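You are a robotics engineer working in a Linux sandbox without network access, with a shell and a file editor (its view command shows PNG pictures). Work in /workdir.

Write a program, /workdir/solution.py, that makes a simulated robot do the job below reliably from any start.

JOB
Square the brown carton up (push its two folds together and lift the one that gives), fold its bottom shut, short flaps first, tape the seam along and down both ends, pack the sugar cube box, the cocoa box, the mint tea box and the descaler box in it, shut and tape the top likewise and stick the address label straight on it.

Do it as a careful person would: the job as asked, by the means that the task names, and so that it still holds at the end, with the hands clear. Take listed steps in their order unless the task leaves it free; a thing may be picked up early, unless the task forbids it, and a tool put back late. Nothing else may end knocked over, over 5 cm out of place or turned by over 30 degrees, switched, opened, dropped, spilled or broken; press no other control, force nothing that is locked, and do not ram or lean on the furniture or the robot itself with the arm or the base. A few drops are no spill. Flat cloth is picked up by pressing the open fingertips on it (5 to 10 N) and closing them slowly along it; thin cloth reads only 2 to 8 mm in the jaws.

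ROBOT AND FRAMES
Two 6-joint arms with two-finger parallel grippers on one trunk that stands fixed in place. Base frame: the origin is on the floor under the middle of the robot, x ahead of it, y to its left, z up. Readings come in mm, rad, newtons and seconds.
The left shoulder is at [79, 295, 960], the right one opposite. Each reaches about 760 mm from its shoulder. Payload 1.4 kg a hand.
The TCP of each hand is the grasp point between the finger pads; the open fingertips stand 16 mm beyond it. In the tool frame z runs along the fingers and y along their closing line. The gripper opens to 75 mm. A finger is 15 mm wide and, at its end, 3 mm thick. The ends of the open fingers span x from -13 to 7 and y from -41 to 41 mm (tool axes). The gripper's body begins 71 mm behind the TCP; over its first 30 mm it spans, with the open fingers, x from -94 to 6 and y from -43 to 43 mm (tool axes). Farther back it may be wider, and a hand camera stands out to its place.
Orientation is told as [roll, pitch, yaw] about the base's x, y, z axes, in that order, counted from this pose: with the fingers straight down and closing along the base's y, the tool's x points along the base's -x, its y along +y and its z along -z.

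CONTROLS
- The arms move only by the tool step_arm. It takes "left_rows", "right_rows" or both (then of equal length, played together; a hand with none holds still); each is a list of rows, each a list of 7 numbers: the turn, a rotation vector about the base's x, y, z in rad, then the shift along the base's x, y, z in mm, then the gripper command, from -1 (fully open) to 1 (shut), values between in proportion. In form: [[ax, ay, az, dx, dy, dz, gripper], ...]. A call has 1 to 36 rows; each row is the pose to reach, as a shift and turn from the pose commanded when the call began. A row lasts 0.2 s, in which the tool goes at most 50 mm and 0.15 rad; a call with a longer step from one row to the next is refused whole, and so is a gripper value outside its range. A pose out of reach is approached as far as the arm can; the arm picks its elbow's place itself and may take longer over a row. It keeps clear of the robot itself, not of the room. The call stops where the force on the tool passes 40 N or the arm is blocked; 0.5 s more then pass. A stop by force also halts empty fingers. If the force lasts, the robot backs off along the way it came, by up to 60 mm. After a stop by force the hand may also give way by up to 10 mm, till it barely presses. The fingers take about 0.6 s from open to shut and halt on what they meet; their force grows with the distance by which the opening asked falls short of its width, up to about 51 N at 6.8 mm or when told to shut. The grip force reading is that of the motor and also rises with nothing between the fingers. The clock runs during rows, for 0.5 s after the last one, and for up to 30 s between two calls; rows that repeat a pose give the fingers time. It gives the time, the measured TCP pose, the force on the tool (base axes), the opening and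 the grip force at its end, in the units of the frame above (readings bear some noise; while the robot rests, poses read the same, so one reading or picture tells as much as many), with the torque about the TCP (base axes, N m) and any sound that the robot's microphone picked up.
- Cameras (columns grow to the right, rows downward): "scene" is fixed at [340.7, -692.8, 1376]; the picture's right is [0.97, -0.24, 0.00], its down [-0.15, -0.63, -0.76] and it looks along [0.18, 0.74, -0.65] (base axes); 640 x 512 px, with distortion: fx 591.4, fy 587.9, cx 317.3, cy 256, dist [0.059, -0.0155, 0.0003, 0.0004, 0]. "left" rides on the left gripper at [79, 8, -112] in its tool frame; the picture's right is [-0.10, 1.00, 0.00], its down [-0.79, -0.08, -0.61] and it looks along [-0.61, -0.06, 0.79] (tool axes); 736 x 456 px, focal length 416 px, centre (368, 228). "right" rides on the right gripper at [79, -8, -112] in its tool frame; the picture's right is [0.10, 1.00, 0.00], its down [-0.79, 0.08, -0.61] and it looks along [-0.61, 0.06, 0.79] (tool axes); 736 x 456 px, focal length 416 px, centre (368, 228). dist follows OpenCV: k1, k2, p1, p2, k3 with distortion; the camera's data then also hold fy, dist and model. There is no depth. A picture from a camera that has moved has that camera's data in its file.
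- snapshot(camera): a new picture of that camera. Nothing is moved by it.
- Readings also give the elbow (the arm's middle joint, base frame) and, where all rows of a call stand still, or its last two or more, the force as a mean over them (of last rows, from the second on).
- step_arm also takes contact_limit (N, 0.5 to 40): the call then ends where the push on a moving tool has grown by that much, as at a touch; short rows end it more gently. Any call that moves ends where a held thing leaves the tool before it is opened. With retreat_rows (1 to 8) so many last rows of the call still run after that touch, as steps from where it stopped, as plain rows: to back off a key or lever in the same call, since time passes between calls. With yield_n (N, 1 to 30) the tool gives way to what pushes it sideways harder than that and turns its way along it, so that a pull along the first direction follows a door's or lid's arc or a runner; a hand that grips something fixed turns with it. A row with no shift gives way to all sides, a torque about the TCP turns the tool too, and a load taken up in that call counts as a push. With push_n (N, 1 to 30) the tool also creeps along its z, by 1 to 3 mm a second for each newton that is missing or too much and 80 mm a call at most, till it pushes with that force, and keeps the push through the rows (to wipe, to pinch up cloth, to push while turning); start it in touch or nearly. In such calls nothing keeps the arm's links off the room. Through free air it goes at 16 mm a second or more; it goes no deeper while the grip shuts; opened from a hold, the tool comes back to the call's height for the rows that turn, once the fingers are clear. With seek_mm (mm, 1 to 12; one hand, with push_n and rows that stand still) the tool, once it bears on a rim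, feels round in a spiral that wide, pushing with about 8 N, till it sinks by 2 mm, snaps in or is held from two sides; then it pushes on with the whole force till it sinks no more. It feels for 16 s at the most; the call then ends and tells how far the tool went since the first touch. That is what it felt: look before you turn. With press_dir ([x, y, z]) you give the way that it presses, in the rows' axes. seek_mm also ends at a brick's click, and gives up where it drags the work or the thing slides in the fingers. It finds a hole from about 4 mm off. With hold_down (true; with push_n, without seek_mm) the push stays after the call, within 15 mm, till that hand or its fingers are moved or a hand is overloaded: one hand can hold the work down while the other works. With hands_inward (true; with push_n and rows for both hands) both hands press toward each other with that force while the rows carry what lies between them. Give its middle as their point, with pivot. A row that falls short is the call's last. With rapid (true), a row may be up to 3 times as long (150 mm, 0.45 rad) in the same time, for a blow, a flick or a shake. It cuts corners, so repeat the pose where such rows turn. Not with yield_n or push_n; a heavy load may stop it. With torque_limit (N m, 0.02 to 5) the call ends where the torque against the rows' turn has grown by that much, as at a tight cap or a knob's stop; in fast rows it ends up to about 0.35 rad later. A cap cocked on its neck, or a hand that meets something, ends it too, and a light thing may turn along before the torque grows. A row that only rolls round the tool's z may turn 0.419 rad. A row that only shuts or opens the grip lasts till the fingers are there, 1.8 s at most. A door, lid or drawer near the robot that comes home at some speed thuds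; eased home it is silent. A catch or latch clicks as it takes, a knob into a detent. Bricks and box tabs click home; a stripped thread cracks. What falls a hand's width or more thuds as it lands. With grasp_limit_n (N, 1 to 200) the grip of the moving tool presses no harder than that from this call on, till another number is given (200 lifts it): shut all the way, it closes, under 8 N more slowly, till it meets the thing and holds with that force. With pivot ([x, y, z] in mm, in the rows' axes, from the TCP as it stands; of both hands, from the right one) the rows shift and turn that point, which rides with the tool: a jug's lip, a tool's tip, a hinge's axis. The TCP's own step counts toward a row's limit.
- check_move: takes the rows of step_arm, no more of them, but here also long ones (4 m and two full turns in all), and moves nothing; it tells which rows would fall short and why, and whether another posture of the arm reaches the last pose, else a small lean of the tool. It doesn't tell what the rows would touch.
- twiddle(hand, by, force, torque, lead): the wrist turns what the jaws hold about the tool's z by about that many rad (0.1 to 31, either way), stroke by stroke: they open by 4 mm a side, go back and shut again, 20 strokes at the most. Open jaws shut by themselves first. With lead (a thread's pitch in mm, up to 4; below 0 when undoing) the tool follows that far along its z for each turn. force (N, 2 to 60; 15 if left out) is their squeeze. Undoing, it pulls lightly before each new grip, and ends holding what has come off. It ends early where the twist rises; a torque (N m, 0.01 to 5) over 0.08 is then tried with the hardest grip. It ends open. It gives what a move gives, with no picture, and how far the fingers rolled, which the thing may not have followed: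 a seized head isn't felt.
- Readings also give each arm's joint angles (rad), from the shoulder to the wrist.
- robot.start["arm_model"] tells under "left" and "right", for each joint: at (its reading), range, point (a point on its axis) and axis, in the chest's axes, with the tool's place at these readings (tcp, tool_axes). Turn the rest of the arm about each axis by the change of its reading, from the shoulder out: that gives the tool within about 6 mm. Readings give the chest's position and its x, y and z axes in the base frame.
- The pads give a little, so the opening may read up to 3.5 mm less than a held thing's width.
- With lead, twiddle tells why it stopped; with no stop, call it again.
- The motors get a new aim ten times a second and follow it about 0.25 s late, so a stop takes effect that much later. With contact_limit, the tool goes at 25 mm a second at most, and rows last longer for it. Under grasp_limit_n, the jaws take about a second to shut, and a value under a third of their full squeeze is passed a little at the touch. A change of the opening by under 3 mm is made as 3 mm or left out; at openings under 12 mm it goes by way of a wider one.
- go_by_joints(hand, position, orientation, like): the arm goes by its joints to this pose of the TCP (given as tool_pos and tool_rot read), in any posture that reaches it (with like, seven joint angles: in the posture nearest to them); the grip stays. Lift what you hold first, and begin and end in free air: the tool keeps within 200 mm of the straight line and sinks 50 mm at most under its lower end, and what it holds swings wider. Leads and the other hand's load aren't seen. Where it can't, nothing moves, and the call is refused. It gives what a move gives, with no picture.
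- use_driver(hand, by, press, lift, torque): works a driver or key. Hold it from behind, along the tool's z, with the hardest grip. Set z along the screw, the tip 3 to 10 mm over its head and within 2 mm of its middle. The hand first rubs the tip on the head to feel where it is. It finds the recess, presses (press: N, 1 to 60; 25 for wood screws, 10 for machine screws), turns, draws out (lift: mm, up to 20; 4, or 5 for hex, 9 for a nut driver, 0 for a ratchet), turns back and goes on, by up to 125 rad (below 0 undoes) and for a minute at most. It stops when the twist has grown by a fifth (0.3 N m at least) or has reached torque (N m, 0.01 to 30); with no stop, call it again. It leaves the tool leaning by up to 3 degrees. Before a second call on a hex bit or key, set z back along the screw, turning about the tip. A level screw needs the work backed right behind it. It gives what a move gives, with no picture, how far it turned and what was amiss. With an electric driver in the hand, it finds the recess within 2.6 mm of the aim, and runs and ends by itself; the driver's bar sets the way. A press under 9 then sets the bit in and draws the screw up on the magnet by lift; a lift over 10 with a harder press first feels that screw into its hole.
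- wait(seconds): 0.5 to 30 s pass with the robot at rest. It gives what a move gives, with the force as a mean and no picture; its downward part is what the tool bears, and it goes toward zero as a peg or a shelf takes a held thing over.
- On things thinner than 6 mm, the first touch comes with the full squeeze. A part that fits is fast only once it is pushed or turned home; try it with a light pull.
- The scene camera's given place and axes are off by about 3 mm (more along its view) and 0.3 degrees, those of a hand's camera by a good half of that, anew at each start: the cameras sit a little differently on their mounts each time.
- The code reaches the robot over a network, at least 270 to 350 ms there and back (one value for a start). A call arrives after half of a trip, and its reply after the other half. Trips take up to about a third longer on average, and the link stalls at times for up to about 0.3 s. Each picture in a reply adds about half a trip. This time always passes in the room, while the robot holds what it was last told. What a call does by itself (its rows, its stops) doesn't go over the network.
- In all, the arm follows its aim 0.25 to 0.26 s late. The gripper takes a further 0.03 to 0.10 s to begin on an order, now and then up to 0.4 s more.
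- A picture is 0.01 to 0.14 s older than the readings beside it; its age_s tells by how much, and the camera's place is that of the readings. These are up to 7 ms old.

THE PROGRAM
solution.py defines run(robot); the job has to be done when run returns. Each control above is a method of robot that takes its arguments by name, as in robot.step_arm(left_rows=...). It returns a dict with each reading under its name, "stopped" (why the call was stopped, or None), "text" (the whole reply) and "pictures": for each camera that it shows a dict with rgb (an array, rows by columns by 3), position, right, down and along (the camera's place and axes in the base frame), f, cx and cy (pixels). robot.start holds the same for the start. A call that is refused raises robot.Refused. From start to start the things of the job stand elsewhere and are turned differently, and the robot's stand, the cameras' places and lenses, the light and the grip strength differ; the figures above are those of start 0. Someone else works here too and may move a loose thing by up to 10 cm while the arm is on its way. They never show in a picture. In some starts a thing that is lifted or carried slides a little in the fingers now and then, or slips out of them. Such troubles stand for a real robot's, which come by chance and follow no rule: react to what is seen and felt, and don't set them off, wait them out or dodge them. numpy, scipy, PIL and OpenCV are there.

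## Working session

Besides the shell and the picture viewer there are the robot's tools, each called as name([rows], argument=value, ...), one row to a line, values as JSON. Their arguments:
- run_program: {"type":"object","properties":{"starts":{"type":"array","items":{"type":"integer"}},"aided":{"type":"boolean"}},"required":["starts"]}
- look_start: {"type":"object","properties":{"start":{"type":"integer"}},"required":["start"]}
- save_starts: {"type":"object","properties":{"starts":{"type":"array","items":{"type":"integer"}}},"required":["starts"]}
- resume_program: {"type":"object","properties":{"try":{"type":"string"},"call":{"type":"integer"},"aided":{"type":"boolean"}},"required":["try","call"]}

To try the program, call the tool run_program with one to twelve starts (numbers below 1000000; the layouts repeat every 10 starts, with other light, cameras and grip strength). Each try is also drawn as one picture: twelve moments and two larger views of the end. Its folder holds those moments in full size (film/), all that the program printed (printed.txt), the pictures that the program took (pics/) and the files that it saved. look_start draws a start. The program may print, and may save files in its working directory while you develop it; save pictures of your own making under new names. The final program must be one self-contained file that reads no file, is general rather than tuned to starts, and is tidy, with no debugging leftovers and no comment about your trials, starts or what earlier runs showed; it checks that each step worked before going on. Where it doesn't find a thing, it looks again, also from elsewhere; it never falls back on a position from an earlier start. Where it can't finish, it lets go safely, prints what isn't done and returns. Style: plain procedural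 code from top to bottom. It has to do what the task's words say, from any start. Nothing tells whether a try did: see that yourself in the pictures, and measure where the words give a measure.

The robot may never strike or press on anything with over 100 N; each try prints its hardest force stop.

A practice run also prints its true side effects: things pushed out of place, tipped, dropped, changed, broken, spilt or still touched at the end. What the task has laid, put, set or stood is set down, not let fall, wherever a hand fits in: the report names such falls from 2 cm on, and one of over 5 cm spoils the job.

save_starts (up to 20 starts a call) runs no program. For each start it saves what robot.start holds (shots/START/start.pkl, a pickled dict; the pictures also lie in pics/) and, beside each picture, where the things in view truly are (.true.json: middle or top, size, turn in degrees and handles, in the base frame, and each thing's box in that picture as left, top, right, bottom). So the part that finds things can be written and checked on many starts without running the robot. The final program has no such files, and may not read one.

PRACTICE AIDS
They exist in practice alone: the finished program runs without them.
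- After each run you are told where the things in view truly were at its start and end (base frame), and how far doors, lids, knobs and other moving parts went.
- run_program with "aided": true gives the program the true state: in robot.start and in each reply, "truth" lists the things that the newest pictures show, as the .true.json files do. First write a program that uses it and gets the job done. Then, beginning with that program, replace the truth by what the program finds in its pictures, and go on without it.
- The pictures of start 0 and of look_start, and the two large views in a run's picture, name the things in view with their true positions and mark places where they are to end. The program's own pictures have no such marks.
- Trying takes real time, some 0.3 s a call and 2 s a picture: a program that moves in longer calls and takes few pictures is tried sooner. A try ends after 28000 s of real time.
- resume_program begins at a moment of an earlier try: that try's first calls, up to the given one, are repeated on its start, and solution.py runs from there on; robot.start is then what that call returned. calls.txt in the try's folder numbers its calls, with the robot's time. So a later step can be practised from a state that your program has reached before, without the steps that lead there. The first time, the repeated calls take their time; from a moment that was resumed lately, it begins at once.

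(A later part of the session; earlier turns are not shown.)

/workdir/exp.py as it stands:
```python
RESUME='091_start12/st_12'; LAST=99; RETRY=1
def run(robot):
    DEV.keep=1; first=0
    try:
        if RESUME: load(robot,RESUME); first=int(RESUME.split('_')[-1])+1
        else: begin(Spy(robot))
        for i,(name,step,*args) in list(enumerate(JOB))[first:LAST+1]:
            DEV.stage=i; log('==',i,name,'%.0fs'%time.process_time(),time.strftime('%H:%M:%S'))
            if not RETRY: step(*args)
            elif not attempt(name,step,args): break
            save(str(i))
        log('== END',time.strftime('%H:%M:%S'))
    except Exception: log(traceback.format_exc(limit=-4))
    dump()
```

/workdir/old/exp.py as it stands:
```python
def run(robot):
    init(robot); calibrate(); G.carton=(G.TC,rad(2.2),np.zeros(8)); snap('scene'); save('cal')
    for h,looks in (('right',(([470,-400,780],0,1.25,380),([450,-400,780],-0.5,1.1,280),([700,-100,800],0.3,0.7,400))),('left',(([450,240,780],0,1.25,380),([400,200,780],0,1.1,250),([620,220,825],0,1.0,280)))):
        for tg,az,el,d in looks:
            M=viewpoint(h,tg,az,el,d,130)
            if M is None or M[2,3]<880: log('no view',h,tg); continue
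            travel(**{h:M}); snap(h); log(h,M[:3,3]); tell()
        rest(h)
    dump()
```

```bash
cd /workdir && wc -l core.py sight.py steps.py main.py dev.py exp.py && cat core.py
```

```text
  292 core.py
  381 sight.py
  433 steps.py
   53 main.py
   56 dev.py
   14 exp.py
 1229 total
"""Make up the brown carton, pack the four boxes in it, tape it shut and label it.

Lengths are in mm, angles in rad and forces in N. Poses are 4 x 4 matrices in the base frame.
"""
from functools import lru_cache
from itertools import product
from types import SimpleNamespace
import cv2
import numpy as np
from scipy.optimize import least_squares
from scipy.sparse.csgraph import dijkstra
from scipy.spatial import ConvexHull
from scipy.spatial.distance import cdist
from scipy.spatial.transform import Rotation

# All that the program knows of the robot and of the things on the table.
G=SimpleNamespace()
class Trouble(Exception):
    """A step has not gone as it should."""
def require(condition,complaint):
    if not condition: raise Trouble(complaint)

#### Geometry
PI=np.pi
EX,EY,EZ=np.eye(3)
TABLE=750.
CORNERS=np.array(list(product((0.,1.),repeat=3)))
rad=np.radians
norm=np.linalg.norm
def rot(v): return cv2.Rodrigues(np.asarray(v,float))[0]
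def rotvec(R): return Rotation.from_matrix(R).as_rotvec()
def Rx(a):
    c,s=np.cos(a),np.sin(a); return np.array([[1,0,0],[0,c,-s],[0,s,c]])
def Ry(a):
    c,s=np.cos(a),np.sin(a); return np.array([[c,0,s],[0,1,0],[-s,0,c]])
def Rz(a):
    c,s=np.cos(a),np.sin(a); return np.array([[c,-s,0],[s,c,0],[0,0,1]])
def unit(v): return np.asarray(v,float)/norm(v)
def azimuth(v): return np.arctan2(v[1],v[0])
def pose(place,R=np.eye(3)):
    M=np.eye(4); M[:3,:3]=R; M[:3,3]=place; return M
def inv(M): return pose(-M[:3,:3].T@M[:3,3],M[:3,:3].T)
def ap(M,points):
    """Apply a pose to points."""
    return np.asarray(points,float)@M[:3,:3].T+M[:3,3]
def shift(M,d): return pose(M[:3,3]+d,M[:3,:3])
def nudge(x):
    """Small pose change from a shift and a turn, the turn in mm on a lever of 200 mm."""
    return pose(x[:3],rot(np.asarray(x[3:6])/200))
def slid(M,dx,dy,turn=0.,about=(0,0,0)):
    """M slid on the table and turned about the upright through one of its own points."""
    p=ap(M,about); return pose(p+[dx,dy,0],Rz(turn))@pose(-p)@M
def blend(A,B,t): return pose(A[:3,3]+(B[:3,3]-A[:3,3])*t,rot(rotvec(B[:3,:3]@A[:3,:3].T)*t)@A[:3,:3])
def apart(A,B):
    """Distance and angle between two poses."""
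    return norm(B[:3,3]-A[:3,3]),norm(rotvec(B[:3,:3]@A[:3,:3].T))
def alike(A,B,distance,angle): return all(np.less(apart(A,B),(distance,angle)))
def slab(corner,a,b,c): return corner+CORNERS@np.array([a,b,c])
def block(low,high): return low+CORNERS*np.subtract(high,low)
def cloud(slabs,step=12.):
    """Points that fill these slabs."""
    points=[]
    for s in slabs:
        sides=s[[4,2,1]]-s[0]
        grid=np.meshgrid(*[np.linspace(0,1,int(norm(v)/step)+2) if norm(v)>5 else [0.5] for v in sides])
        points.append(s[0]+np.reshape(grid,(3,-1)).T@sides)
    return np.concatenate(points)
def slab_gap(points,slabs):
    """Least distance from the points to the slabs; below zero inside one."""
    gaps=[]
    for s in slabs:
        sides=s[[4,2,1]]-s[0]; size=norm(sides,axis=1); d=abs((points-s.mean(0))@sides.T/size)-size/2
        gaps.append((norm(np.maximum(d,0),axis=1)+np.minimum(d.max(1),0)).min())
    return min(gaps)

#### The arms
SIDE={'left':1.,'right':-1.}
OTHER={'left':'right','right':'left'}
DOWN=np.diag([-1.,1,-1])
LIMITS=np.array([[-2.583,3.019],[-1.536,2.059],[0.45,3.054],[-1.536,1.536],[0.035,3.107],[-2.059,2.059]])
# Joint stiffness in N m per rad, and how far friction holds each joint behind its aim.
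STIFFNESS=np.array([80,80,80,10,10,10.])
FRICTION=np.array([4,11,9,10,9,7])/1000
# The middle of the fingertips, and their edge on the camera's side, in the tool frame.
TIP=np.array([-3,0,16.])
NAIL=np.array([7,0,16.])
def shoulder(h): return np.array([60,300*SIDE[h],960.])
def chain(h,q):
    """Nominal tool pose, and the places of the joints and of the wrist motor."""
    s=-SIDE[h]; R=Rz(s*q[0]); joints=[shoulder(h)+R@[20,0,0]]
    for angle,link in zip(q[1:4],([0,0,264],[-60,0,245],[0,0,74])):
        R=R@Ry(angle); joints.append(joints[-1]+R@link)
    joints.append(joints[-1]-R[:,0]*52); R=R@Rx(s*(q[4]-PI/2))@Rz(s*q[5])
    return pose(joints[3]+R@[44,0,166.3],R),joints
def forward(h,q): return chain(h,q)[0]
def inverse(h,M):
    """Nominal joint angles for a tool pose, or None."""
    s=-SIDE[h]; wrist=ap(M,[-44,0,-166.3])-shoulder(h); swing=azimuth(wrist); R=Rz(-swing)@M[:3,:3]
    pitch=(np.arctan2(R[0,2],R[2,2])+0.5)%(2*PI)-0.5; lean=-np.arcsin(np.clip(R[1,2],-1,1))
    roll=azimuth(((Ry(pitch)@Rx(lean)).T@R)[:,0])
    r=np.hypot(wrist[0],wrist[1])-20-74*np.sin(pitch); z=wrist[2]-74*np.cos(pitch); forearm=np.hypot(245,60)
    c=(r*r+z*z-264**2-forearm**2)/(2*264*forearm)
    if abs(c)>1: return None
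    bend=np.arccos(c); upper=np.arctan2(r,z)-np.arctan2(forearm*np.sin(bend),264+forearm*c); elbow=bend+np.arctan2(60,245)
    return np.array([s*swing,upper,elbow,pitch-upper-elbow,PI/2+s*lean,s*roll])
def posed(h,q,errors=None):
    """True tool pose at these joint readings."""
    e=G.errors[h] if errors is None else errors
    return pose(shoulder(h))@nudge(e[6:12])@pose(-shoulder(h))@forward(h,q+e[:6]/200)
def angles(h,M):
    """Joint readings at which the tool truly has this pose, or None."""
    e=G.errors[h]; q=inverse(h,pose(shoulder(h))@inv(nudge(e[6:12]))@pose(-shoulder(h))@M)
    return None if q is None else q-e[:6]/200
def room(h,*poses):
    """How far the joints stay from their limits in these poses; below zero out of reach."""
    least=9.
    for M in poses:
        q=angles(h,M)
        if q is None: return -1.
        least=min(least,(q-LIMITS[:,0]).min(),(LIMITS[:,1]-q).min())
    return least
def toward(h,M,d):
    """M shifted by d, or by as much of that as the arm can reach."""
    return next((shift(M,d*t) for t in np.linspace(1,0.1,10) if room(h,shift(M,d*t))>0.03),M)
def jacobian(h,q,point):
    """Metres that a point of the tool goes for each rad of each joint."""
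    moved=np.array([ap(forward(h,q+d),point) for d in np.eye(6)*1e-5])
    return (moved-ap(forward(h,q),point)).T*100
def press(h,M,force,point=TIP):
    """The aim that makes the soft arm push with this force while its tool is held at M."""
    q=angles(h,M)
    if q is None or not np.any(force): return M
    return posed(h,q+jacobian(h,q,point).T@force/STIFFNESS)
def facing(heading,tilt,roll=0.):
    """Tool axes with the fingers tilted from straight down toward a heading."""
    return Rz(heading)@Ry(-tilt)@Rz(roll)@DOWN
def tip(place,R,point=TIP):
    """Tool pose that puts a point of the tool at a place."""
    return pose(place-R@point,R)
def touch(place,normal,R):
    """Tool pose whose shut fingertips just reach a surface."""
    m=abs(R.T@normal); return tip(place+normal*(m[0]*10+m[1]*3.3),R)
def reading(h): return pose(G.last[h+'_tool_pos'],Rotation.from_euler('xyz',G.last[h+'_tool_rot']).as_matrix()@DOWN)
def joints(h): return np.delete(G.last[h+'_joint angles'],2)
def here(h): return posed(h,joints(h))
def width(h): return G.last[h+'_gripper_width']

#### Moving
def forget_aim(h):
    """Take the arm's present pose for its aim."""
    G.sent[h]=reading(h); G.q[h]=joints(h); G.aim[h]=here(h); G.lag[h]=np.zeros(6); G.trim[h]=np.zeros(6)
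def command(h,M):
    """The pose to send so that the tool truly gets to M, against joint friction and its load."""
    q=angles(h,M); require(q is not None,f'a pose is out of reach of the {h} arm')
    G.lag[h]=np.clip(G.lag[h]+4*(q-G.q[h]),-FRICTION,FRICTION); G.q[h]=q
    weight,centre=G.weight[h]; sag=jacobian(h,q,centre)[2]*weight/STIFFNESS if weight else 0
    return forward(h,q+G.lag[h]+G.trim[h]+sag)
def steps(A,B,stride,turn): return max(1,int(np.ceil(max(np.divide(apart(A,B),(stride,turn))))))
def play(paths,openings={},**options):
    """Send the hands through these poses, one a row, with these openings. Returns what the robot said."""
    rows={h:[] for h in paths}; sent=dict(G.sent); count=len(next(iter(paths.values()))); said=''
    widths={h:np.broadcast_to(openings.get(h,G.opening[h]),count) for h in paths}
    for i in range(count):
        new={h:command(h,path[i]) for h,path in paths.items()}; n=max(steps(sent[h],new[h],48,0.145) for h in paths)
        for h in paths:
            rows[h]+=[(blend(sent[h],new[h],(j+1)/n),widths[h][i]) for j in range(n)]; G.aim[h]=paths[h][i]
        sent.update(new)
    for i in range(0,len(next(iter(rows.values()))),36):
        call={}
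        for h in paths:
            A=G.sent[h]; part=rows[h][i:i+36]; G.sent[h],G.opening[h]=part[-1]
            call[h+'_rows']=[np.r_[rotvec(M[:3,:3]@A[:3,:3].T),M[:3,3]-A[:3,3],1-w/37.5].round(5).tolist() for M,w in part]
        G.last=G.robot.step_arm(**call,**options); said+=G.last['text']
        if G.last['stopped'] or 'out of reach' in G.last['text']:
            for h in paths: forget_aim(h); G.adrift.add(h)
            raise Trouble(f"a move was cut short ({G.last['stopped'] or 'out of reach'})")
    return said
def anchor(h):
    """Make the arm's aim known again after a move that was cut short."""
    M=forward(h,G.q[h]); turn=Rotation.from_matrix(M[:3,:3]@DOWN).as_euler('xyz'); G.adrift.discard(h)
    try: G.last=G.robot.go_by_joints(hand=h,position=M[:3,3].tolist(),orientation=turn.tolist())
    except G.robot.Refused: return
    G.sent[h]=M; G.lag[h]=np.zeros(6); G.trim[h]=np.zeros(6)
def move(stride,turn=None,hold=0,openings={},**goals):
    """Go straight through a pose or a list of poses for each hand, by at most stride and turn a row."""
    goals={h:[G.aim[h]]+(way if isinstance(way,list) else [way]) for h,way in goals.items()}
    paths={h:[] for h in goals}; turn=turn or min(0.13,stride*0.005)
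    for k in range(1,len(next(iter(goals.values())))):
        n=max(steps(way[k-1],way[k],stride,turn) for way in goals.values())
        for h,way in goals.items(): paths[h]+=[blend(way[k-1],way[k],(i+1)/n) for i in range(n)]
    return play({h:path+path[-1:]*hold for h,path in paths.items()},openings)
def miss(h,point=TIP):
    """From where a point of the tool should be to where it is."""
    return ap(here(h),point)-ap(G.aim[h],point)
def settle(*hands,within=1.5,point=TIP):
    """In free air, take out what the hands are off their aims."""
    for _ in range(3):
        off=[h for h in hands if norm(miss(h,point))>within or apart(here(h),G.aim[h])[1]>within*0.012]
        if not off: return
        for h in off:
            error=G.q[h]-joints(h); lag=np.where(abs(error)>0.003,np.sign(error)*FRICTION,G.lag[h]); onward=lag*G.lag[h]>0
            G.trim[h]=np.clip(G.trim[h]+np.where(onward,error,error/2),-0.06,0.06); G.lag[h]=np.where(onward,G.lag[h],lag*0.6)
        play({h:[G.aim[h]]*2 for h in off})
def grip(h,opening,**options): play({h:[G.aim[h]]*5},{h:opening},**options)
def wait(seconds): G.last=G.robot.wait(seconds=seconds)

#### Keeping clear
FINGER=np.array([(7,0,16),(-13,0,16),(7,3.5,16),(-13,3.5,16),(7,0,-71),(7,23,-62),(7,23,-71),(7,6,-8),(-62,0,-48),(-62,0,-71),(-62,23,-62),(-62,23,-71)],float)
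HAND_BALLS=np.array([(-3,0,0,12),(-22,0,-42,36),(-44,0,-85,62),(-44,0,-150,38),(-44,0,-205,42),(80,0,-114,28),(30,0,-158,14)],float)
TRUNK=block((98,-280,760),(102,280,920))
def hand_parts(w):
    """Convex pieces of a hand that is open by w: fingers, their slides, body, motor, camera, bracket and wrist."""
    parts=[FINGER*[1,s,1]+[0,s*w/2,0] for s in(1,-1)]
    for s in(1,-1): parts+=[block((-96,s*w/2,-72),(-36,s*(w/2+24),-50)),block((-36,s*(w/2+23),-80),(8,s*(w/2-39),-62))]
    parts+=[block((-94,-43,-101),(6,43,-71)),block((-76,-32,-240),(-12,32,-100)),block((62,-24,-132),(98,24,-96))]
    return parts+[slab(np.array([-12,-6,-198]),(82,0,65),(0,12,0),(0,0,16)),block((-84,-45,-290),(-4,45,-200))]
@lru_cache(None)
def hand_planes(w): return [np.unique(ConvexHull(part).equations.round(4),axis=0) for part in hand_parts(w)]
def hand_gaps(M,w,points):
    """How far each point is from a hand, up to 99."""
    local=ap(inv(M),points); gaps=np.full(len(points),99.); near=np.flatnonzero((abs(local-[0,0,-135])<[150,110,205]).all(1))
    for planes in hand_planes(round(w)): gaps[near]=np.minimum(gaps[near],(local[near]@planes[:,:3].T+planes[:,3]).max(1))
    return gaps
def hand_height(M,w):
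    """Height over the table of a hand's lowest part, the fingers aside."""
    return ap(M,np.concatenate(hand_parts(w)[2:]))[:,2].min()-TABLE
def carried(h,M): return np.c_[ap(M,G.load[h][:,:3]),G.load[h][:,3]]
def links(h,q):
    """Balls (centre, radius) round the links of an arm."""
    at=chain(h,q)[1]
    return np.array([np.r_[a+(b-a)*t,r] for a,b,r,n in zip(at,at[1:],(40,40,42,36),(5,5,1,1)) for t in np.arange(1,n+1)/n])
def arm_balls(h,q,w):
    M=posed(h,q); hand=np.c_[ap(M,HAND_BALLS[:,:3]),HAND_BALLS[:,3]]; hand[:2,3]+=w/2
    return np.r_[hand,links(h,q),carried(h,M)]
def obstacles():
    """Points of all that the arms must keep clear of, and where each thing's points begin."""
    groups=[cloud(solids(name),15) for name in G.things]+[cloud([TRUNK],25)]
    if G.carton: groups.append(cloud(panels(G.carton)))
    return np.concatenate(groups),np.cumsum([0]+[len(g) for g in groups[:-1]])
def clearances(h,q,w,things):
    """Distances of an arm and its load from each thing, from the table and from the other arm."""
    points,first=things; M=posed(h,q); load=carried(h,M); balls=np.r_[links(h,q),load]
    gaps=np.minimum((cdist(points,balls[:,:3])-balls[:,3]).min(1),hand_gaps(M,w,points))
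    height=(load[:,2]-load[:,3]-TABLE+5).min(initial=hand_height(M,w))
    own=arm_balls(h,q,w); other=arm_balls(OTHER[h],G.q[OTHER[h]],width(OTHER[h]))
    return np.r_[np.minimum.reduceat(gaps,first),height,(cdist(own[:,:3],other[:,:3])-own[:,3:]-other[:,3]).min()]
def route(h,goal,w):
    """Joint angles to pass through on the way to a pose, by a lazy search over lifted and backed-off postures."""
    things=obstacles(); ends=[G.q[h],angles(h,goal)]; given=[clearances(h,q,w,things) for q in ends]
    def lack(q):
        """By how much a posture comes too near to something; near the ends of the way, their own gaps must do."""
        need=np.minimum(28,np.min([gaps+50*abs(q-end).max() for gaps,end in zip(given,ends)],0))-3
        return (need-clearances(h,q,w,things)).max()
    def toll(a,b):
        worst=0.
        for q in np.linspace(a,b,int(abs(a-b).max()/0.04)+2)[1:]:
            worst=max(worst,lack(q))
            if worst>25: break
        return (worst/7)**2
    if toll(*ends)<0.05: return np.array(ends)
    random=np.random.default_rng(0); stops=[]
    for M in(G.aim[h],goal):
        inward=unit((shoulder(h)-M[:3,3])*[1,1,0])
        for back,up,near in((40,0,0),(90,0,0),(0,50,0),(0,110,0),(0,180,0),(50,60,0),(80,130,0),(0,80,60),(0,160,80)):
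            stops.append(shift(M,-M[:3,2]*back+EZ*up+inward*near))
    for _ in range(70):
        place=random.uniform([250,-80,930],[520,420,1130])*[1,SIDE[h],1]
        stops.append(pose(place,facing(*random.uniform([-1.2,0,-1.2],[0.4,1.2,1.2])*[SIDE[h],1,1])))
    nodes=np.array(ends+[q for q in(angles(h,M) for M in stops if room(h,M)>0.06) if lack(q)<3])
    cost=cdist(nodes,nodes,'chebyshev')+0.05; known=np.zeros(cost.shape,bool)
    while True:
        onward=dijkstra(cost+1e3*~known*(known.sum()>240),indices=1,return_predecessors=True)[1]; way=[0]
        while way[-1]!=1: way.append(onward[way[-1]])
        new=[edge for edge in zip(way,way[1:]) if not known[edge]]
        if not new: break
        i,j=new[-1 if 1 in new[-1] else 0]; known[i,j]=known[j,i]=True; cost[i,j]=cost[j,i]=cost[i,j]+toll(nodes[i],nodes[j])
    log('  route',h,len(way)-2,known.sum()//2,'lack %.0f'%(7*max(toll(nodes[i],nodes[j]) for i,j in zip(way,way[1:]))**.5),worst_lack(h,nodes[way],w,things,given,ends))
    return nodes[way]
def travel(openings={},**goals):
    """Take each hand in turn to its pose, round all that is in the way."""
    for h,M in goals.items():
        require(room(h,M)>0,f'a pose is out of reach of the {h} arm')
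        if h in G.adrift: anchor(h)
        opening=openings.get(h,G.opening[h]); way=route(h,M,max(width(h),opening)); path=[]
        for a,b in zip(way,way[1:]):
            leg=[posed(h,a),posed(h,b)]
            while max(steps(A,B,42,0.13) for A,B in zip(leg,leg[1:]))>1:
                leg=[posed(h,q) for q in np.linspace(a,b,len(leg)+1+len(leg)//6)]
            path+=leg[1:]+leg[-1:]
        half=len(path)//2; path+=path[-1:]*max(0,4-half)
        play({h:path},{h:[G.opening[h]]*half+[opening]*(len(path)-half)})
def park(*hands): travel(**{h:posed(h,G.park[h]) for h in hands or SIDE if abs(G.q[h]-G.park[h]).max()>0.01})
```

```bash
cd /workdir && cat main.py dev.py exp.py
```

```text
#### The job
def begin(robot):
    G.robot=robot; G.last=robot.start; G.errors={'left':np.zeros(18),'right':np.zeros(18),'scene':np.zeros(6)}
    G.sent,G.q,G.aim,G.lag,G.trim,G.park,G.things,G.held,G.load,G.weight=({} for _ in range(10))
    G.opening={h:75. for h in SIDE}; G.adrift=set()
    G.gains={name:np.full(3,1/80) for name in('scene',*SIDE)}; G.carton=G.sought=None; G.outcomes=[]
    G.sizes={name:np.array(size,float) for name,(_,size) in BOXES.items()}
    for h in SIDE: forget_aim(h); release(h)
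    p=snap('scene'); G.drawings=np.zeros_like(p['open']); choose_parking(p)
CLOSING=[('fold the far long flap',fold_long,1),('fold the near long flap',fold_long,-1),('turn the tape gun',turn_gun),('tape the seam',tape)]
JOB=[('calibrate',calibrate),('find the things',survey),('open the carton',open_folds),('square the carton',overbend),('turn the bottom up',tumble,False),('fold the short bottom flaps',fold_short,rad(152)),*CLOSING,
    ('lay the carton down',tumble,True),('stand the carton up',stand_up),('splay the short top flaps',splay),
    *[(f'pack the {name}',pack,name) for name in BOXES],('fold the short top flaps',fold_short,rad(132)),*CLOSING,('put the tape gun back',return_gun),('stick the label on',stick_label)]
def free_hands():
    """Stop pressing, let go of a flap, back off, and put back what the hands still hold."""
    for h in SIDE:
        if h in G.adrift: anchor(h)
        held=G.held[h]
        if held and held.name!='label' and width(h)<12: G.things[held.name]=held.source; G.sought=held.name; release(h)
    near=[h for h in SIDE if abs(G.q[h]-G.park[h]).max()>0.01]
    if near: move(10,**{h:toward(h,G.aim[h],miss(h)) for h in near})
    for h in near:
        if not G.held[h] and G.opening[h]==0 and width(h)>1: grip(h,width(h)+14,grasp_limit_n=200)
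    if near: move(10,**{h:toward(h,G.aim[h],EZ*45 if G.held[h] else G.aim[h][:3,2]*-45) for h in near})
    for h in SIDE:
        if G.held[h] and G.held[h].name!='label': lay(h,G.held[h].source)
    park()
def recover():
    """After a step has gone wrong, look at everything anew and bring the carton back if it has been moved."""
    free_hands(); before=G.carton
    if not G.things: return
    see_carton(before,*G.outcomes); scene=snap('scene')
    for name in set(USUAL)&set(G.things):
        M=locate(name,[scene],G.things[name],*USUAL[name][1:])
        if M is not None: G.things[name]=M; compare(name)
    if G.sought in G.things: find(G.sought,scene); G.sought=None
    square=abs(G.carton.skew-PI/2)<0.2 and lying(G.carton)==lying(before) and abs(before.skew-PI/2)<0.2
    if square and G.carton.flaps.min()>-0.4 and not G.held['left'] and not alike(middle(),middle(before),30,0.2): shove(middle(before))
def attempt(name,step,arguments):
    """Try a step a few times. Tells whether it worked."""
    for tries in range(4):
        try:
            if tries: recover()
            step(*arguments); return True
        except (Trouble,G.robot.Refused) as trouble: print(f'Could not {name}: {trouble}.'); log('TROUBLE',trouble,traceback.format_exc(limit=-3))
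    return False
def run(robot):
    begin(robot)
    for done,(name,step,*arguments) in enumerate(JOB):
        if attempt(name,step,arguments): continue
        attempt('free the hands',free_hands,()); print('Not done:',', '.join(name for name,*_ in JOB[done:])); return
    print('The carton is packed, taped and labelled.')

import pickle,os,time,traceback
np.set_printoptions(precision=1,suppress=True,linewidth=220)
LOGF=[]; PICS=[]; DEV=SimpleNamespace(n=0,truth={},stage='',sup={})
def log(*a):
    if not LOGF: LOGF.append(open('dbg.txt','w'))
    print(*a,file=LOGF[0],flush=True)
class Spy:
    def __init__(s,r): s.r=r; s.start=r.start; s.Refused=getattr(r,'Refused',KeyError)
    def __getattr__(s,name):
        def call(**k):
            DEV.n+=1; r=getattr(s.r,name)(**k)
            if name=='snapshot': DEV.truth={t['name']:t for t in r.get('truth',[])}; return r
            extra=[l for l in r['text'].split('\n') if not l.startswith(('left_','right_','chest','clock','left joints','right joints'))]
            hs=[h for h in SIDE if h+'_rows' in k or k.get('hand')==h]; old=G.last; G.last=r
            log(f'#{DEV.n} t={r["clock"]:.0f}',*[f'{h[0].upper()} {here(h)[:3,3]} e={miss(h)} F={np.array(r.get(h+"_mean force",r[h+"_wrist_force"]))} w={width(h)};' for h in hs],extra or '')
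            G.last=old; return r
        return call
def keep_picture(p):
    if 'keep' in vars(DEV): PICS.append(dict(n=DEV.n,stage=DEV.stage,p={k:v for k,v in p.items() if k!='open'},open=np.packbits(p['open']),truth=DEV.truth,G=pickle.dumps({k:v for k,v in vars(G).items() if k not in('robot','drawings')})))
def dump(): pickle.dump(PICS,open('log.pkl','wb'))
def save(name):
    pickle.dump((DEV.n,{k:v for k,v in vars(G).items() if k!='robot'}),open(f'st_{name}.pkl','wb')); log('SAVED',name,'call',DEV.n)
def load(robot,path):
    DEV.n,d=pickle.load(open('/workdir/runs/'+path+'.pkl','rb')); vars(G).update(d); G.robot=Spy(robot)
    if 'homes' not in d: G.homes=dict(G.things); G.homes['tape gun']=G.gun_home; G.sought=None
def true_carton(truth,c):
    t={k.replace('brown carton','').strip():v for k,v in truth.items() if k.startswith('brown carton')}; skew=c.skew; fl=c.flaps.copy()
    for n in ('left wall','right wall'):
        if n in t: skew=rad(t[n]['now'])
    if 'back wall' in t: skew=PI-rad(t['back wall']['now'])
    keys=['','right wall','back wall','left wall']+[f'{n} {e} flap' for e in('bottom','top') for n in('front','right','back','left')]
    for i,k in enumerate(keys[4:]):
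        if k in t: fl[i]=rad(t[k]['now'])
    P=panels(carton(np.eye(4),skew,fl)).mean(1); idx=[i for i,k in enumerate(keys) if k in t]
    if len(idx)<3: return None
    A=P[idx]; B=np.array([t[keys[i]]['centre'] for i in idx]); R,_=Rotation.align_vectors(B-B.mean(0),A-A.mean(0))
    return carton(pose(B.mean(0)-R.apply(A.mean(0)),R.as_matrix()),skew,fl)
def true_thing(truth,name):
    t=truth.get({'tape gun':'red tape gun','label':'address label'}.get(name,name))
    if t is None: return None
    M=pose(t['centre'],Rz(rad(t['yaw'])))
    return M@pose([141.5,-51,0]) if name=='tape gun' else M@pose([0,0,0],Rz(PI/2)) if name=='label' else M
def compare(name,c=None):
    d=np.degrees
    if name=='carton':
        c=c or G.carton; t=true_carton(DEV.truth,c); M=middle(c); out=['  SEE carton',M[:3,3].round(),round(d(azimuth(M[:3,1]))),'sk',round(d(c.skew)),d(c.flaps).round().astype(int)]
        if t: N=middle(t); out+=['err',M[:3,3]-N[:3,3],round(d(azimuth(M[:3,1])-azimuth(N[:3,1])),1),'true sk',round(d(t.skew)),d(t.flaps).round().astype(int),'tilt',round(d(apart(pose([0,0,0],inv(N)[:3,:3]@t.frame[:3,:3]),pose([0,0,0],inv(M)[:3,:3]@c.frame[:3,:3]))[1]))]
        return log(*out)
    M=G.things[name]; N=true_thing(DEV.truth,name)
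    log('  SEE',name,M[:3,3].round(),round(d(azimuth(M[:3,0]))),*([] if N is None else ['err',(inv(N)@M)[:3,3],round((d(azimuth((inv(N)@M)[:3,0]))+90)%180-90,1)]))
def worst_lack(h,way,w,things,given,ends):
    out=[]
    for n,q in enumerate(np.concatenate([np.linspace(a,b,20) for a,b in zip(way,way[1:])])):
        c=clearances(h,q,w,things); d=np.minimum(28,np.min([gaps+50*abs(q-end).max() for gaps,end in zip(given,ends)],0))-3-c; out.append((d.max(),n,d.argmax(),c[d.argmax()]))
    d,n,k,c=max(out); return '' if d<5 else f"({(list(G.things)+['trunk']+['carton']*bool(G.carton)+['table','arm'])[k]} gap {c:.0f} at {n/20:.1f})"
RESUME='091_start12/st_12'; LAST=99; RETRY=1
def run(robot):
    DEV.keep=1; first=0
    try:
        if RESUME: load(robot,RESUME); first=int(RESUME.split('_')[-1])+1
        else: begin(Spy(robot))
        for i,(name,step,*args) in list(enumerate(JOB))[first:LAST+1]:
            DEV.stage=i; log('==',i,name,'%.0fs'%time.process_time(),time.strftime('%H:%M:%S'))
            if not RETRY: step(*args)
            elif not attempt(name,step,args): break
            save(str(i))
        log('== END',time.strftime('%H:%M:%S'))
    except Exception: log(traceback.format_exc(limit=-4))
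    dump()
```

```bash
cd /workdir && sed -n 1,215p steps.py
```

```text
#### Choosing places and postures
def best(options,ratings):
    """The first of the options whose ratings all reach 1, or else the one whose worst rating is highest."""
    top,choice=-np.inf,None
    for option in options:
        worst=1.; DEV.k=0
        for rating in ratings(option):
            DEV.k+=1
            if rating<worst: DEV.w=DEV.k
            worst=min(worst,rating)
            if worst<top+0.04: break
        else: top,choice=worst,option; DEV.at=vars(DEV).get('w')
        if top>0.95: break
    log('  best of rated %.2f'%top,'@%s'%DEV.at,ratings.__qualname__)
    return choice
def surroundings(*spared):
    """Points of all the things but the carton."""
    return cloud([part for name in G.things if name not in spared for part in solids(name)],15)
def reachable(h,*poses):
    margin=room(h,*poses); return margin/0.12 if margin>0.02 else margin-9
def fitness(h,w,poses,points):
    """Ratings of how far a hand in these poses is within reach, and how far from the points and the table."""
    for M in poses:
        yield reachable(h,M); yield min(hand_gaps(M,w,points).min(),hand_height(M,w)+4)/12
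def spaced(slabs,points,gap=15): return(slab_gap(points,[s])/gap for s in slabs)
def places(x,y,z,headings):
    """Frames for the carton's middle round a place, the nearest first; the headings of its length are in degrees."""
    grid=product(range(-75,76,15),range(-90,91,15),range(len(headings)))
    for dx,dy,k in sorted(grid,key=lambda at: np.hypot(at[0],at[1])+12*at[2]):
        if x+dx>G.table_front+60: yield pose([x+dx,y+dy,z],Rz(rad(headings[k]-90)))
def expect(*states):
    """Note what may become of the carton in this step."""
    G.outcomes=list(states)
def hold(h,name,grasp,balls):
    """Note that a hand has a thing, with this pose in the thing's frame."""
    G.held[h]=SimpleNamespace(name=name,grasp=grasp,source=G.things.pop(name)); G.load[h]=np.c_[ap(inv(grasp),balls[:,:3]),balls[:,3]]; G.sought=None
def release(h):
    G.held[h]=None; G.load[h]=np.zeros((0,4)); G.weight[h]=(0,None)
def lay(h,place):
    """Set down on the table what a hand holds."""
    name=G.held[h].name; P=place@G.held[h].grasp
    travel(**{h:shift(P,EZ*45)}); move(12,**{h:shift(P,EZ*20)}); settle(h); move(5,**{h:shift(P,EZ*3)})
    release(h); G.things[name]=place; move(4,hold=2,**{h:P}); grip(h,min(75,width(h)+28),grasp_limit_n=200); move(15,**{h:toward(h,P,EZ*70)})
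def review(*states):
    """Get the hands out of the way and see what has become of the carton."""
    park(); see_carton(*states)

#### Squaring the carton up
def pin_pose(C,y,z): return tip(ap(C,[30,y,z]),facing(azimuth(C[:3,1])-0.3,0.85,-PI/2))
def bend_pose(C,skew,lean,force=0.):
    """The right hand on the raised fold or, once that is upright, on the wall under it."""
    low=np.clip((PI/2-skew)/0.3,0,1); along=np.array([np.cos(skew),0,np.sin(skew)]); normal=np.cross(EY,along)
    place=[105,-15,CARD]+(along*150+[6,0,-20])*low+(along*128+normal*6)*(1-low)
    return press('right',tip(ap(C,place),Rz(azimuth(C[:3,1]))@Rx(0.1)@Ry(-lean)@DOWN),C[:3,:3]@normal*-force)
def square_place():
    """Where the carton can be opened, bent over and picked up, as a frame of its front wall."""
    points=surroundings()
    def ratings(M):
        C=M@pose([0,0,0],Rz(-PI/2))
        yield from fitness('left',0,[pin_pose(C,*at) for at in((-165,55),(-112,3))],points)
        yield from fitness('right',0,[shift(bend_pose(C,rad(31),0.4),C[:3,0]*20)],points)
        for skew in(31,90,138): yield from spaced(panels(carton(C,rad(skew),np.zeros(8))),points)
        for h in SIDE: yield from fitness(h,36,[clamp_pose(h,shift(M,EZ*78),0,GRAB[False],20)],points)
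    return best(places(495,-35,TABLE,[90]),ratings)@pose([0,0,0],Rz(-PI/2))
def open_folds():
    """Push the two folds together, lift the one that gives, and take the opening carton to its place."""
    if G.carton.skew>rad(15): return
    goal=square_place(); points=surroundings(); edge={h:np.array([-3,-3.3*SIDE[h],16]) for h in SIDE}
    expect(*[carton(frame,rad(31),np.zeros(8)) for frame in(goal,G.carton.frame)])
    def finger(h,frame,u,z,tilt,lean,inward=0.,down=0.):
        M=tip(ap(frame,[u,0,z]),frame[:3,:3]@Rz(PI/2)@Rx(-SIDE[h]*tilt)@Ry(-lean)@DOWN,edge[h])
        return press(h,M,frame[:3,0]*inward*SIDE[h]-EZ*down,edge[h])
    def found(h): return ap(inv(C)@here(h),edge[h])
    def leans(C,goal):
        """The fingers' leans, and how well each will do: the left hand's, and the right hand's at first and at last."""
        needs=[('left',(C,-118,90,.3,0),(C,-105,2,.3,20),(goal,-107,2,.35,12),(goal,-135,60,.4,0)),('right',(C,268,90,.25,0),(C,255,9,.25,20)),('right',(goal,115,145,0,5),(goal,200,150,0,0))]
        for h,*ats in needs:
            def ratings(lean):
                for *at,force in ats: yield reachable(h,finger(h,*at,lean,force))/1.2; yield hand_gaps(finger(h,*at,lean),0,points).min()/6
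            lean=best(np.arange(0,0.8,0.05),ratings); yield lean,min(ratings(lean))
    C=G.carton.frame; offset=best([pose(EY*y) for y in(0,-12,12,-24,24,-34,34)],lambda offset: (rating for _,rating in leans(C@offset,goal@offset)))
    C,goal=C@offset,goal@offset; left,early,late=(lean for lean,_ in leans(C,goal))
    travel({'left':0,'right':0},left=finger('left',C,-115,90,.3,left),right=finger('right',C,265,90,.25,early)); confirm_carton()
    move(15,left=finger('left',C,-115,14,.3,left),right=finger('right',C,265,14,.25,early)); settle('left','right')
    # Both hands feel for the table; the right one then stays a little above it.
    low=2+10*left; move(4,left=finger('left',C,-112,low,.3,left,0,3),right=finger('right',C,262,2+10*early,.25,early,0,3))
    high=found('right')[2]+6; move(4,right=finger('right',C,262,high,.25,early)); settle('right',within=0.7)
    for stride,force,lift in((6,5,0),(12,20,0),(5,20,20),(5,20,42)):
        move(stride,hold=1,left=finger('left',C,-105,low,.3,left,force,3),right=finger('right',C,255-lift**2/500,high+lift,.25,early,force,force*lift/360))
        log('  folds',found('left'),found('right'),norm(found('left')-found('right')))
        require(norm(found('left')-found('right'))>320,'the fingers missed the folds')
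    def opened(skew,force,gone,tilt,under):
        frame=blend(C,goal,gone); at=np.array([107+150*np.cos(rad(skew)),1+150*np.sin(rad(skew))-under]); push=force*unit(at+[105,0])
        return finger('left',frame,-105,low,.3+.1*gone,left,push[0]+2*(gone>0)),finger('right',frame,*at,tilt,early+(late-early)*gone,*push)
    for stage in((25,10,0,.2,0),(35,7,0,.1,0),(45,6,.3,0,2),(55,6,1,0,5),(70,5,1,0,10),(84,5,1,0,14)): move(10,**dict(zip(SIDE,opened(*stage))))
    way=[opened(skew,force,1,0,under) for skew,force,under in((65,2,10),(50,1,8),(38,0,6),(32,0,3))]
    move(12,**dict(zip(SIDE,map(list,zip(*way))))); out=goal[:3,0]*15
    move(15,left=[toward('left',G.aim['left'],d) for d in(EZ*3-out,EZ*100-out*1.6)],right=[toward('right',G.aim['right'],out+EZ*z) for z in(5,90)])
    review(*G.outcomes,G.carton); require(G.carton.skew>rad(15),'the carton stayed flat')
def overbend():
    """Pin the carton by a flap and hold it bent well past square, so that it springs back to square."""
    C,skew=G.carton.frame,G.carton.skew
    if skew>rad(83): return
    expect(carton(C,PI/2,np.zeros(8))); skews=np.linspace(skew,rad(142 if skew<rad(60) else 148),10)
    lean=best(np.arange(0.1,0.9,0.05),lambda lean: (reachable('right',bend_pose(C,a,lean)) for a in skews))
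    first=shift(bend_pose(C,skew,lean),C[:3,0]*20); pins=[pin_pose(C,*at) for at in((-165,55),(-135,14),(-112,8),(-112,3))]
    travel({'left':0,'right':0},left=pins[0],right=shift(first,EZ*60)); confirm_carton()
    move(12,left=pins[1],right=first); settle('left'); move(6,left=pins[2:]); move(12,hold=2,left=press('left',pins[3],-EZ*9))
    way=[bend_pose(C,a,lean,min(4,(a-skew)*5)) for a in skews]
    move(10,hold=1,right=way[:5]); move(10,hold=2,right=way[5:]); wait(20)
    back=[bend_pose(C,a,lean) for a in np.linspace(skews[-1],rad(70),7)]
    move(12,right=back+[shift(back[-1],C[:3,0]*20+EZ*60)]); move(12,left=pins[2::-1])
    review(*G.outcomes,G.carton); require(abs(G.carton.skew-PI/2)<rad(8) or G.carton.skew>PI/2,'the carton is not square')

#### Moving the carton
def shove_point(h): return np.array([0,SIDE[h]*108,8 if middle()[2,3]>TABLE+65 else 28])
def shove_pose(h,M,posture,force=0.,off=0.):
    normal=M[:3,1]*SIDE[h]; R=facing(azimuth(-normal)+posture[0],posture[1])
    return press(h,touch(ap(M,shove_point(h))+normal*off,normal,R),-normal*force)
def shove_postures(h,M,N):
    """Heading and tilt with which a hand presses on an end wall of the carton, at M and at N. Its fingertips only grip aslant."""
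    points=surroundings(); walls=ap(inv(middle()),cloud(panels(G.carton),10)); walls=walls[norm(walls-shove_point(h),axis=1)>30]
    def ratings(A,posture):
        yield (abs(posture[0])-0.5)/0.2
        yield from fitness(h,0,[shove_pose(h,A,posture,off=off) for off in(25,0)],points); yield reachable(h,shove_pose(h,A,posture,7))
        yield hand_gaps(inv(A)@shove_pose(h,A,posture),0,walls).min()/6
    options=[np.array(posture) for posture in product(np.outer([1,-1],np.arange(0.6,1.3,0.1)).ravel()*SIDE[h],np.arange(0.45,1.2,0.12))]
    def liking(posture): return abs(posture[0])/2-posture[1]-np.sign(posture[0])*SIDE[h]
    last=best(sorted(options,key=liking),lambda posture: ratings(N,posture))
    def on_the_way(first): return(rating for t in(0,0.25,0.5,0.75) for rating in ratings(blend(M,N,t),first*(1-t)+last*t))
    return best(sorted(options,key=liking),on_the_way),last
def shove(N):
    """Slide the carton to a place between the two hands."""
    for within in(1,1.3,1.6):
        M=middle(); N=shift(N,EZ*(M[2,3]-N[2,3]))
        if alike(M,N,12*within,0.09*within): return
        expect(placed(blend(M,N,0.5)),placed(N)); ends={h:shove_postures(h,M,N) for h in SIDE}
        def both(*stages): return {h:[shove_pose(h,blend(M,N,t),ends[h][0]*(1-t)+ends[h][1]*t,*how) for t,*how in stages] for h in SIDE}
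        travel({'left':0,'right':0},**{h:way[0] for h,way in both((0,0,25)).items()}); confirm_carton()
        move(12,**both((0,0,8))); settle('left','right'); move(5,hold=1,**both((0,),(0,7)))
        move(8,hold=1,**both(*[(t,7) for t in np.linspace(0.1,1,10)])); move(8,**both((1,),(1,0,25))); review(placed(N))
    require(alike(middle(),N,25,0.17),'the carton does not slide to its place')
def station(options,ratings):
    """Slide the carton to the best of these places, unless it will do where it is."""
    if min(ratings(middle()))<0.7: shove(best(options,ratings))
# Where the hands clamp the end walls: to turn the carton on to its flaps, and to lay it down again.
GRAB={False:(-22,46),True:(-62,15)}
def clamp_pose(h,M,turned,grab,out=0.,force=0.):
    """An open hand flat on an end wall of the carton, which has been turned over by so much."""
    s=SIDE[h]; angle=rad(100); lean=np.arcsin(min(np.sin(rad(24)),0.215/-np.cos(angle+turned)))
    R=M[:3,:3]@Ry(angle-PI)@Rx(-s*(PI/2-lean))@Rz(s*PI/2)@DOWN
    return press(h,tip(ap(M,[grab[0],s*(108+out),grab[1]]),R,NAIL),-M[:3,1]*s*force)
def tumble_way(M,N):
    """The carton's frames and turns as it is lifted at M, turned a quarter away from the robot, and set down at N."""
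    way=[]
    for t in np.linspace(0,1,21):
        A=blend(M,N@pose([0,0,0],Ry(PI/2)),t); A[2,3]=TABLE+24+(M[2,3]-TABLE)*np.cos(t*PI/2)+(N[2,3]-TABLE)*np.sin(t*PI/2); way.append((A,t*PI/2))
    return way+[(shift(way[-1][0],-EZ*26),PI/2)]
def tumble(to_lie):
    """Turn the carton over by a quarter between the hands: from lying on to its top flaps, or from there to lying."""
    if lying(G.carton)==to_lie: return
    grab=GRAB[to_lie]; points=surroundings()
    def holdable(M):
        yield from spaced(panels(placed(M)),points,6)
        for h in SIDE: yield from fitness(h,36,[clamp_pose(h,M,0,grab,20),clamp_pose(h,M,0,grab,0,9)],points)
        yield 1-max(0,abs(azimuth(M[:3,0]))-0.4)*3
    station(places(500,-30,middle()[2,3],[90]),holdable); M=middle()
    def ratings(N):
        end=N@pose([0,0,0],Ry(PI/2)); yield from spaced(panels(placed(end)),points)
        for h in SIDE: yield from fitness(h,36,[clamp_pose(h,end,PI/2,grab,14)],points)
        for h in SIDE: yield from fitness(h,36,(clamp_pose(h,*at,grab,0,9) for at in tumble_way(M,N)[:2:-3]),points)
    way=tumble_way(M,best(places(*((480,-20,828) if to_lie else(435,-20,877)),[90]),ratings)); expect(placed(shift(way[-1][0],EZ*2)))
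    def both(way,*how): return {h:[clamp_pose(h,*at,grab,*how) for at in way] for h in SIDE}
    travel({'left':36,'right':36},**{h:clamp_pose(h,M,0,grab,20) for h in SIDE}); confirm_carton()
    move(15,**both([(M,0)],8)); settle('left','right'); move(4,**both([(M,0)])); move(8,hold=2,**both([(M,0)],0,9))
    span=norm(ap(here('left'),NAIL)-ap(here('right'),NAIL)); log('  clamp',span); require(abs(span-216)<22,'the hands do not hold the carton')
    move(10,**both(way[:-1],0,9)); move(4,hold=2,**both(way[-1:],0,9)); move(8,**both(way[-1:])); move(8,**both([way[-1],way[-2]],14))
    review(*G.outcomes,G.carton); require(lying(G.carton)==to_lie,'the carton has not turned over')
def stand_pose(M,N,t,back=0.):
    """The left hand on the upper long flap of the carton, on its way from lying at M to standing at N."""
    A=blend(M,N@pose([0,0,0],Ry(PI/2)),t); A[2,3]=TABLE+53.7*np.sin(t*PI/2)+78.2*np.cos(t*PI/2)
    return A@pose([-114,-20,76.6],facing(-0.58,PI/2,-PI/2))@pose([0,0,-back])
def stand_fitness(M,N,points):
    yield from fitness('left',36,(stand_pose(M,N,*at) for at in((0,60),(0,),(1,55),(1,),(.25,),(.5,),(.75,))),points)
    yield from spaced([*panels(placed(M)),*panels(placed(N@pose([0,0,0],Ry(PI/2))))],points)
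def stand_up():
    """Pull the lying carton up by a flap on to its taped bottom."""
    if not lying(G.carton): return
    points=surroundings(); goal=best(*pack_places(placed(shift(middle(),-EZ*24.5)@pose([0,0,0],Ry(PI/2)))))
    shove(best(places(500,-50,828,[118,124,112]),lambda M: stand_fitness(M,pose([*goal[:2,3],803.7],M[:3,:3]),points))); M=middle()
    halfway=[pose([*place[:2,3],803.7],blend(goal,M,t)[:3,:3]) for place in(goal,*places(440,-50,0,[90])) for t in(0,0.5,1)]
    N=best(halfway[:120],lambda N: stand_fitness(M,N,points)); expect(placed(N@pose([0,0,0],Ry(PI/2))))
    travel({'left':36},left=stand_pose(M,N,0,60)); confirm_carton()
    move(12,left=stand_pose(M,N,0,45)); settle('left'); move(10,left=stand_pose(M,N,0)); settle('left'); pinch_card('left')
    move(10,0.06,1,left=[press('left',stand_pose(M,N,t),EZ*0.6*(1-t)) for t in np.linspace(0,1,13)])
    move(5,hold=1,left=press('left',G.aim['left'],-EZ*0.5)); grip('left',24); move(12,left=stand_pose(M,N,1,55))
    review(*G.outcomes,G.carton); require(not lying(G.carton),'the carton has not stood up')
def pinch_card(h):
    grip(h,0); require(1<width(h)<6,'the fingers did not get the flap')

#### Folding the flaps
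def short_flap_pose(h,M,R,angle,force=0.,off=0.,radius=60,face=1):
    """A shut hand on the outer (face 1) or inner (-1) face of an upper short flap that stands at this angle."""
    s=SIDE[h]; along=np.array([0,-s*np.sin(angle),np.cos(angle)]); normal=M[:3,:3]@[0,s*np.cos(angle),np.sin(angle)]*face
    return press(h,touch(ap(M,[0,s*106.6,47]+along*radius)+normal*(1.6+off),normal,M[:3,:3]@R),-normal*force)
def splay_pose(h,M,lean,out,force=0.,off=0.,radius=64):
    R=facing(-PI/2,lean) if h=='left' else Rx(np.interp(out,[0,1,2],[-0.12,0,0.3]))@facing(0,lean)
    return short_flap_pose(h,M,R,-out,force,off,radius,-1)
# How far each short flap is bent outward; it springs back to six tenths of that.
SPLAY={'left':rad(120),'right':rad(88)}
def splay_fitness(h,M,lean,points): return fitness(h,0,(splay_pose(h,M,lean,*at) for at in((0,0,16,100),(0.5,3),(1.2,4),(SPLAY[h],4.5))),points)
def splay():
    """Bend the short top flaps outward, out of the way of the hand that packs."""
    flaps=upper_flaps(G.carton)[2:]; rest=-0.6*np.array(list(SPLAY.values()))
```

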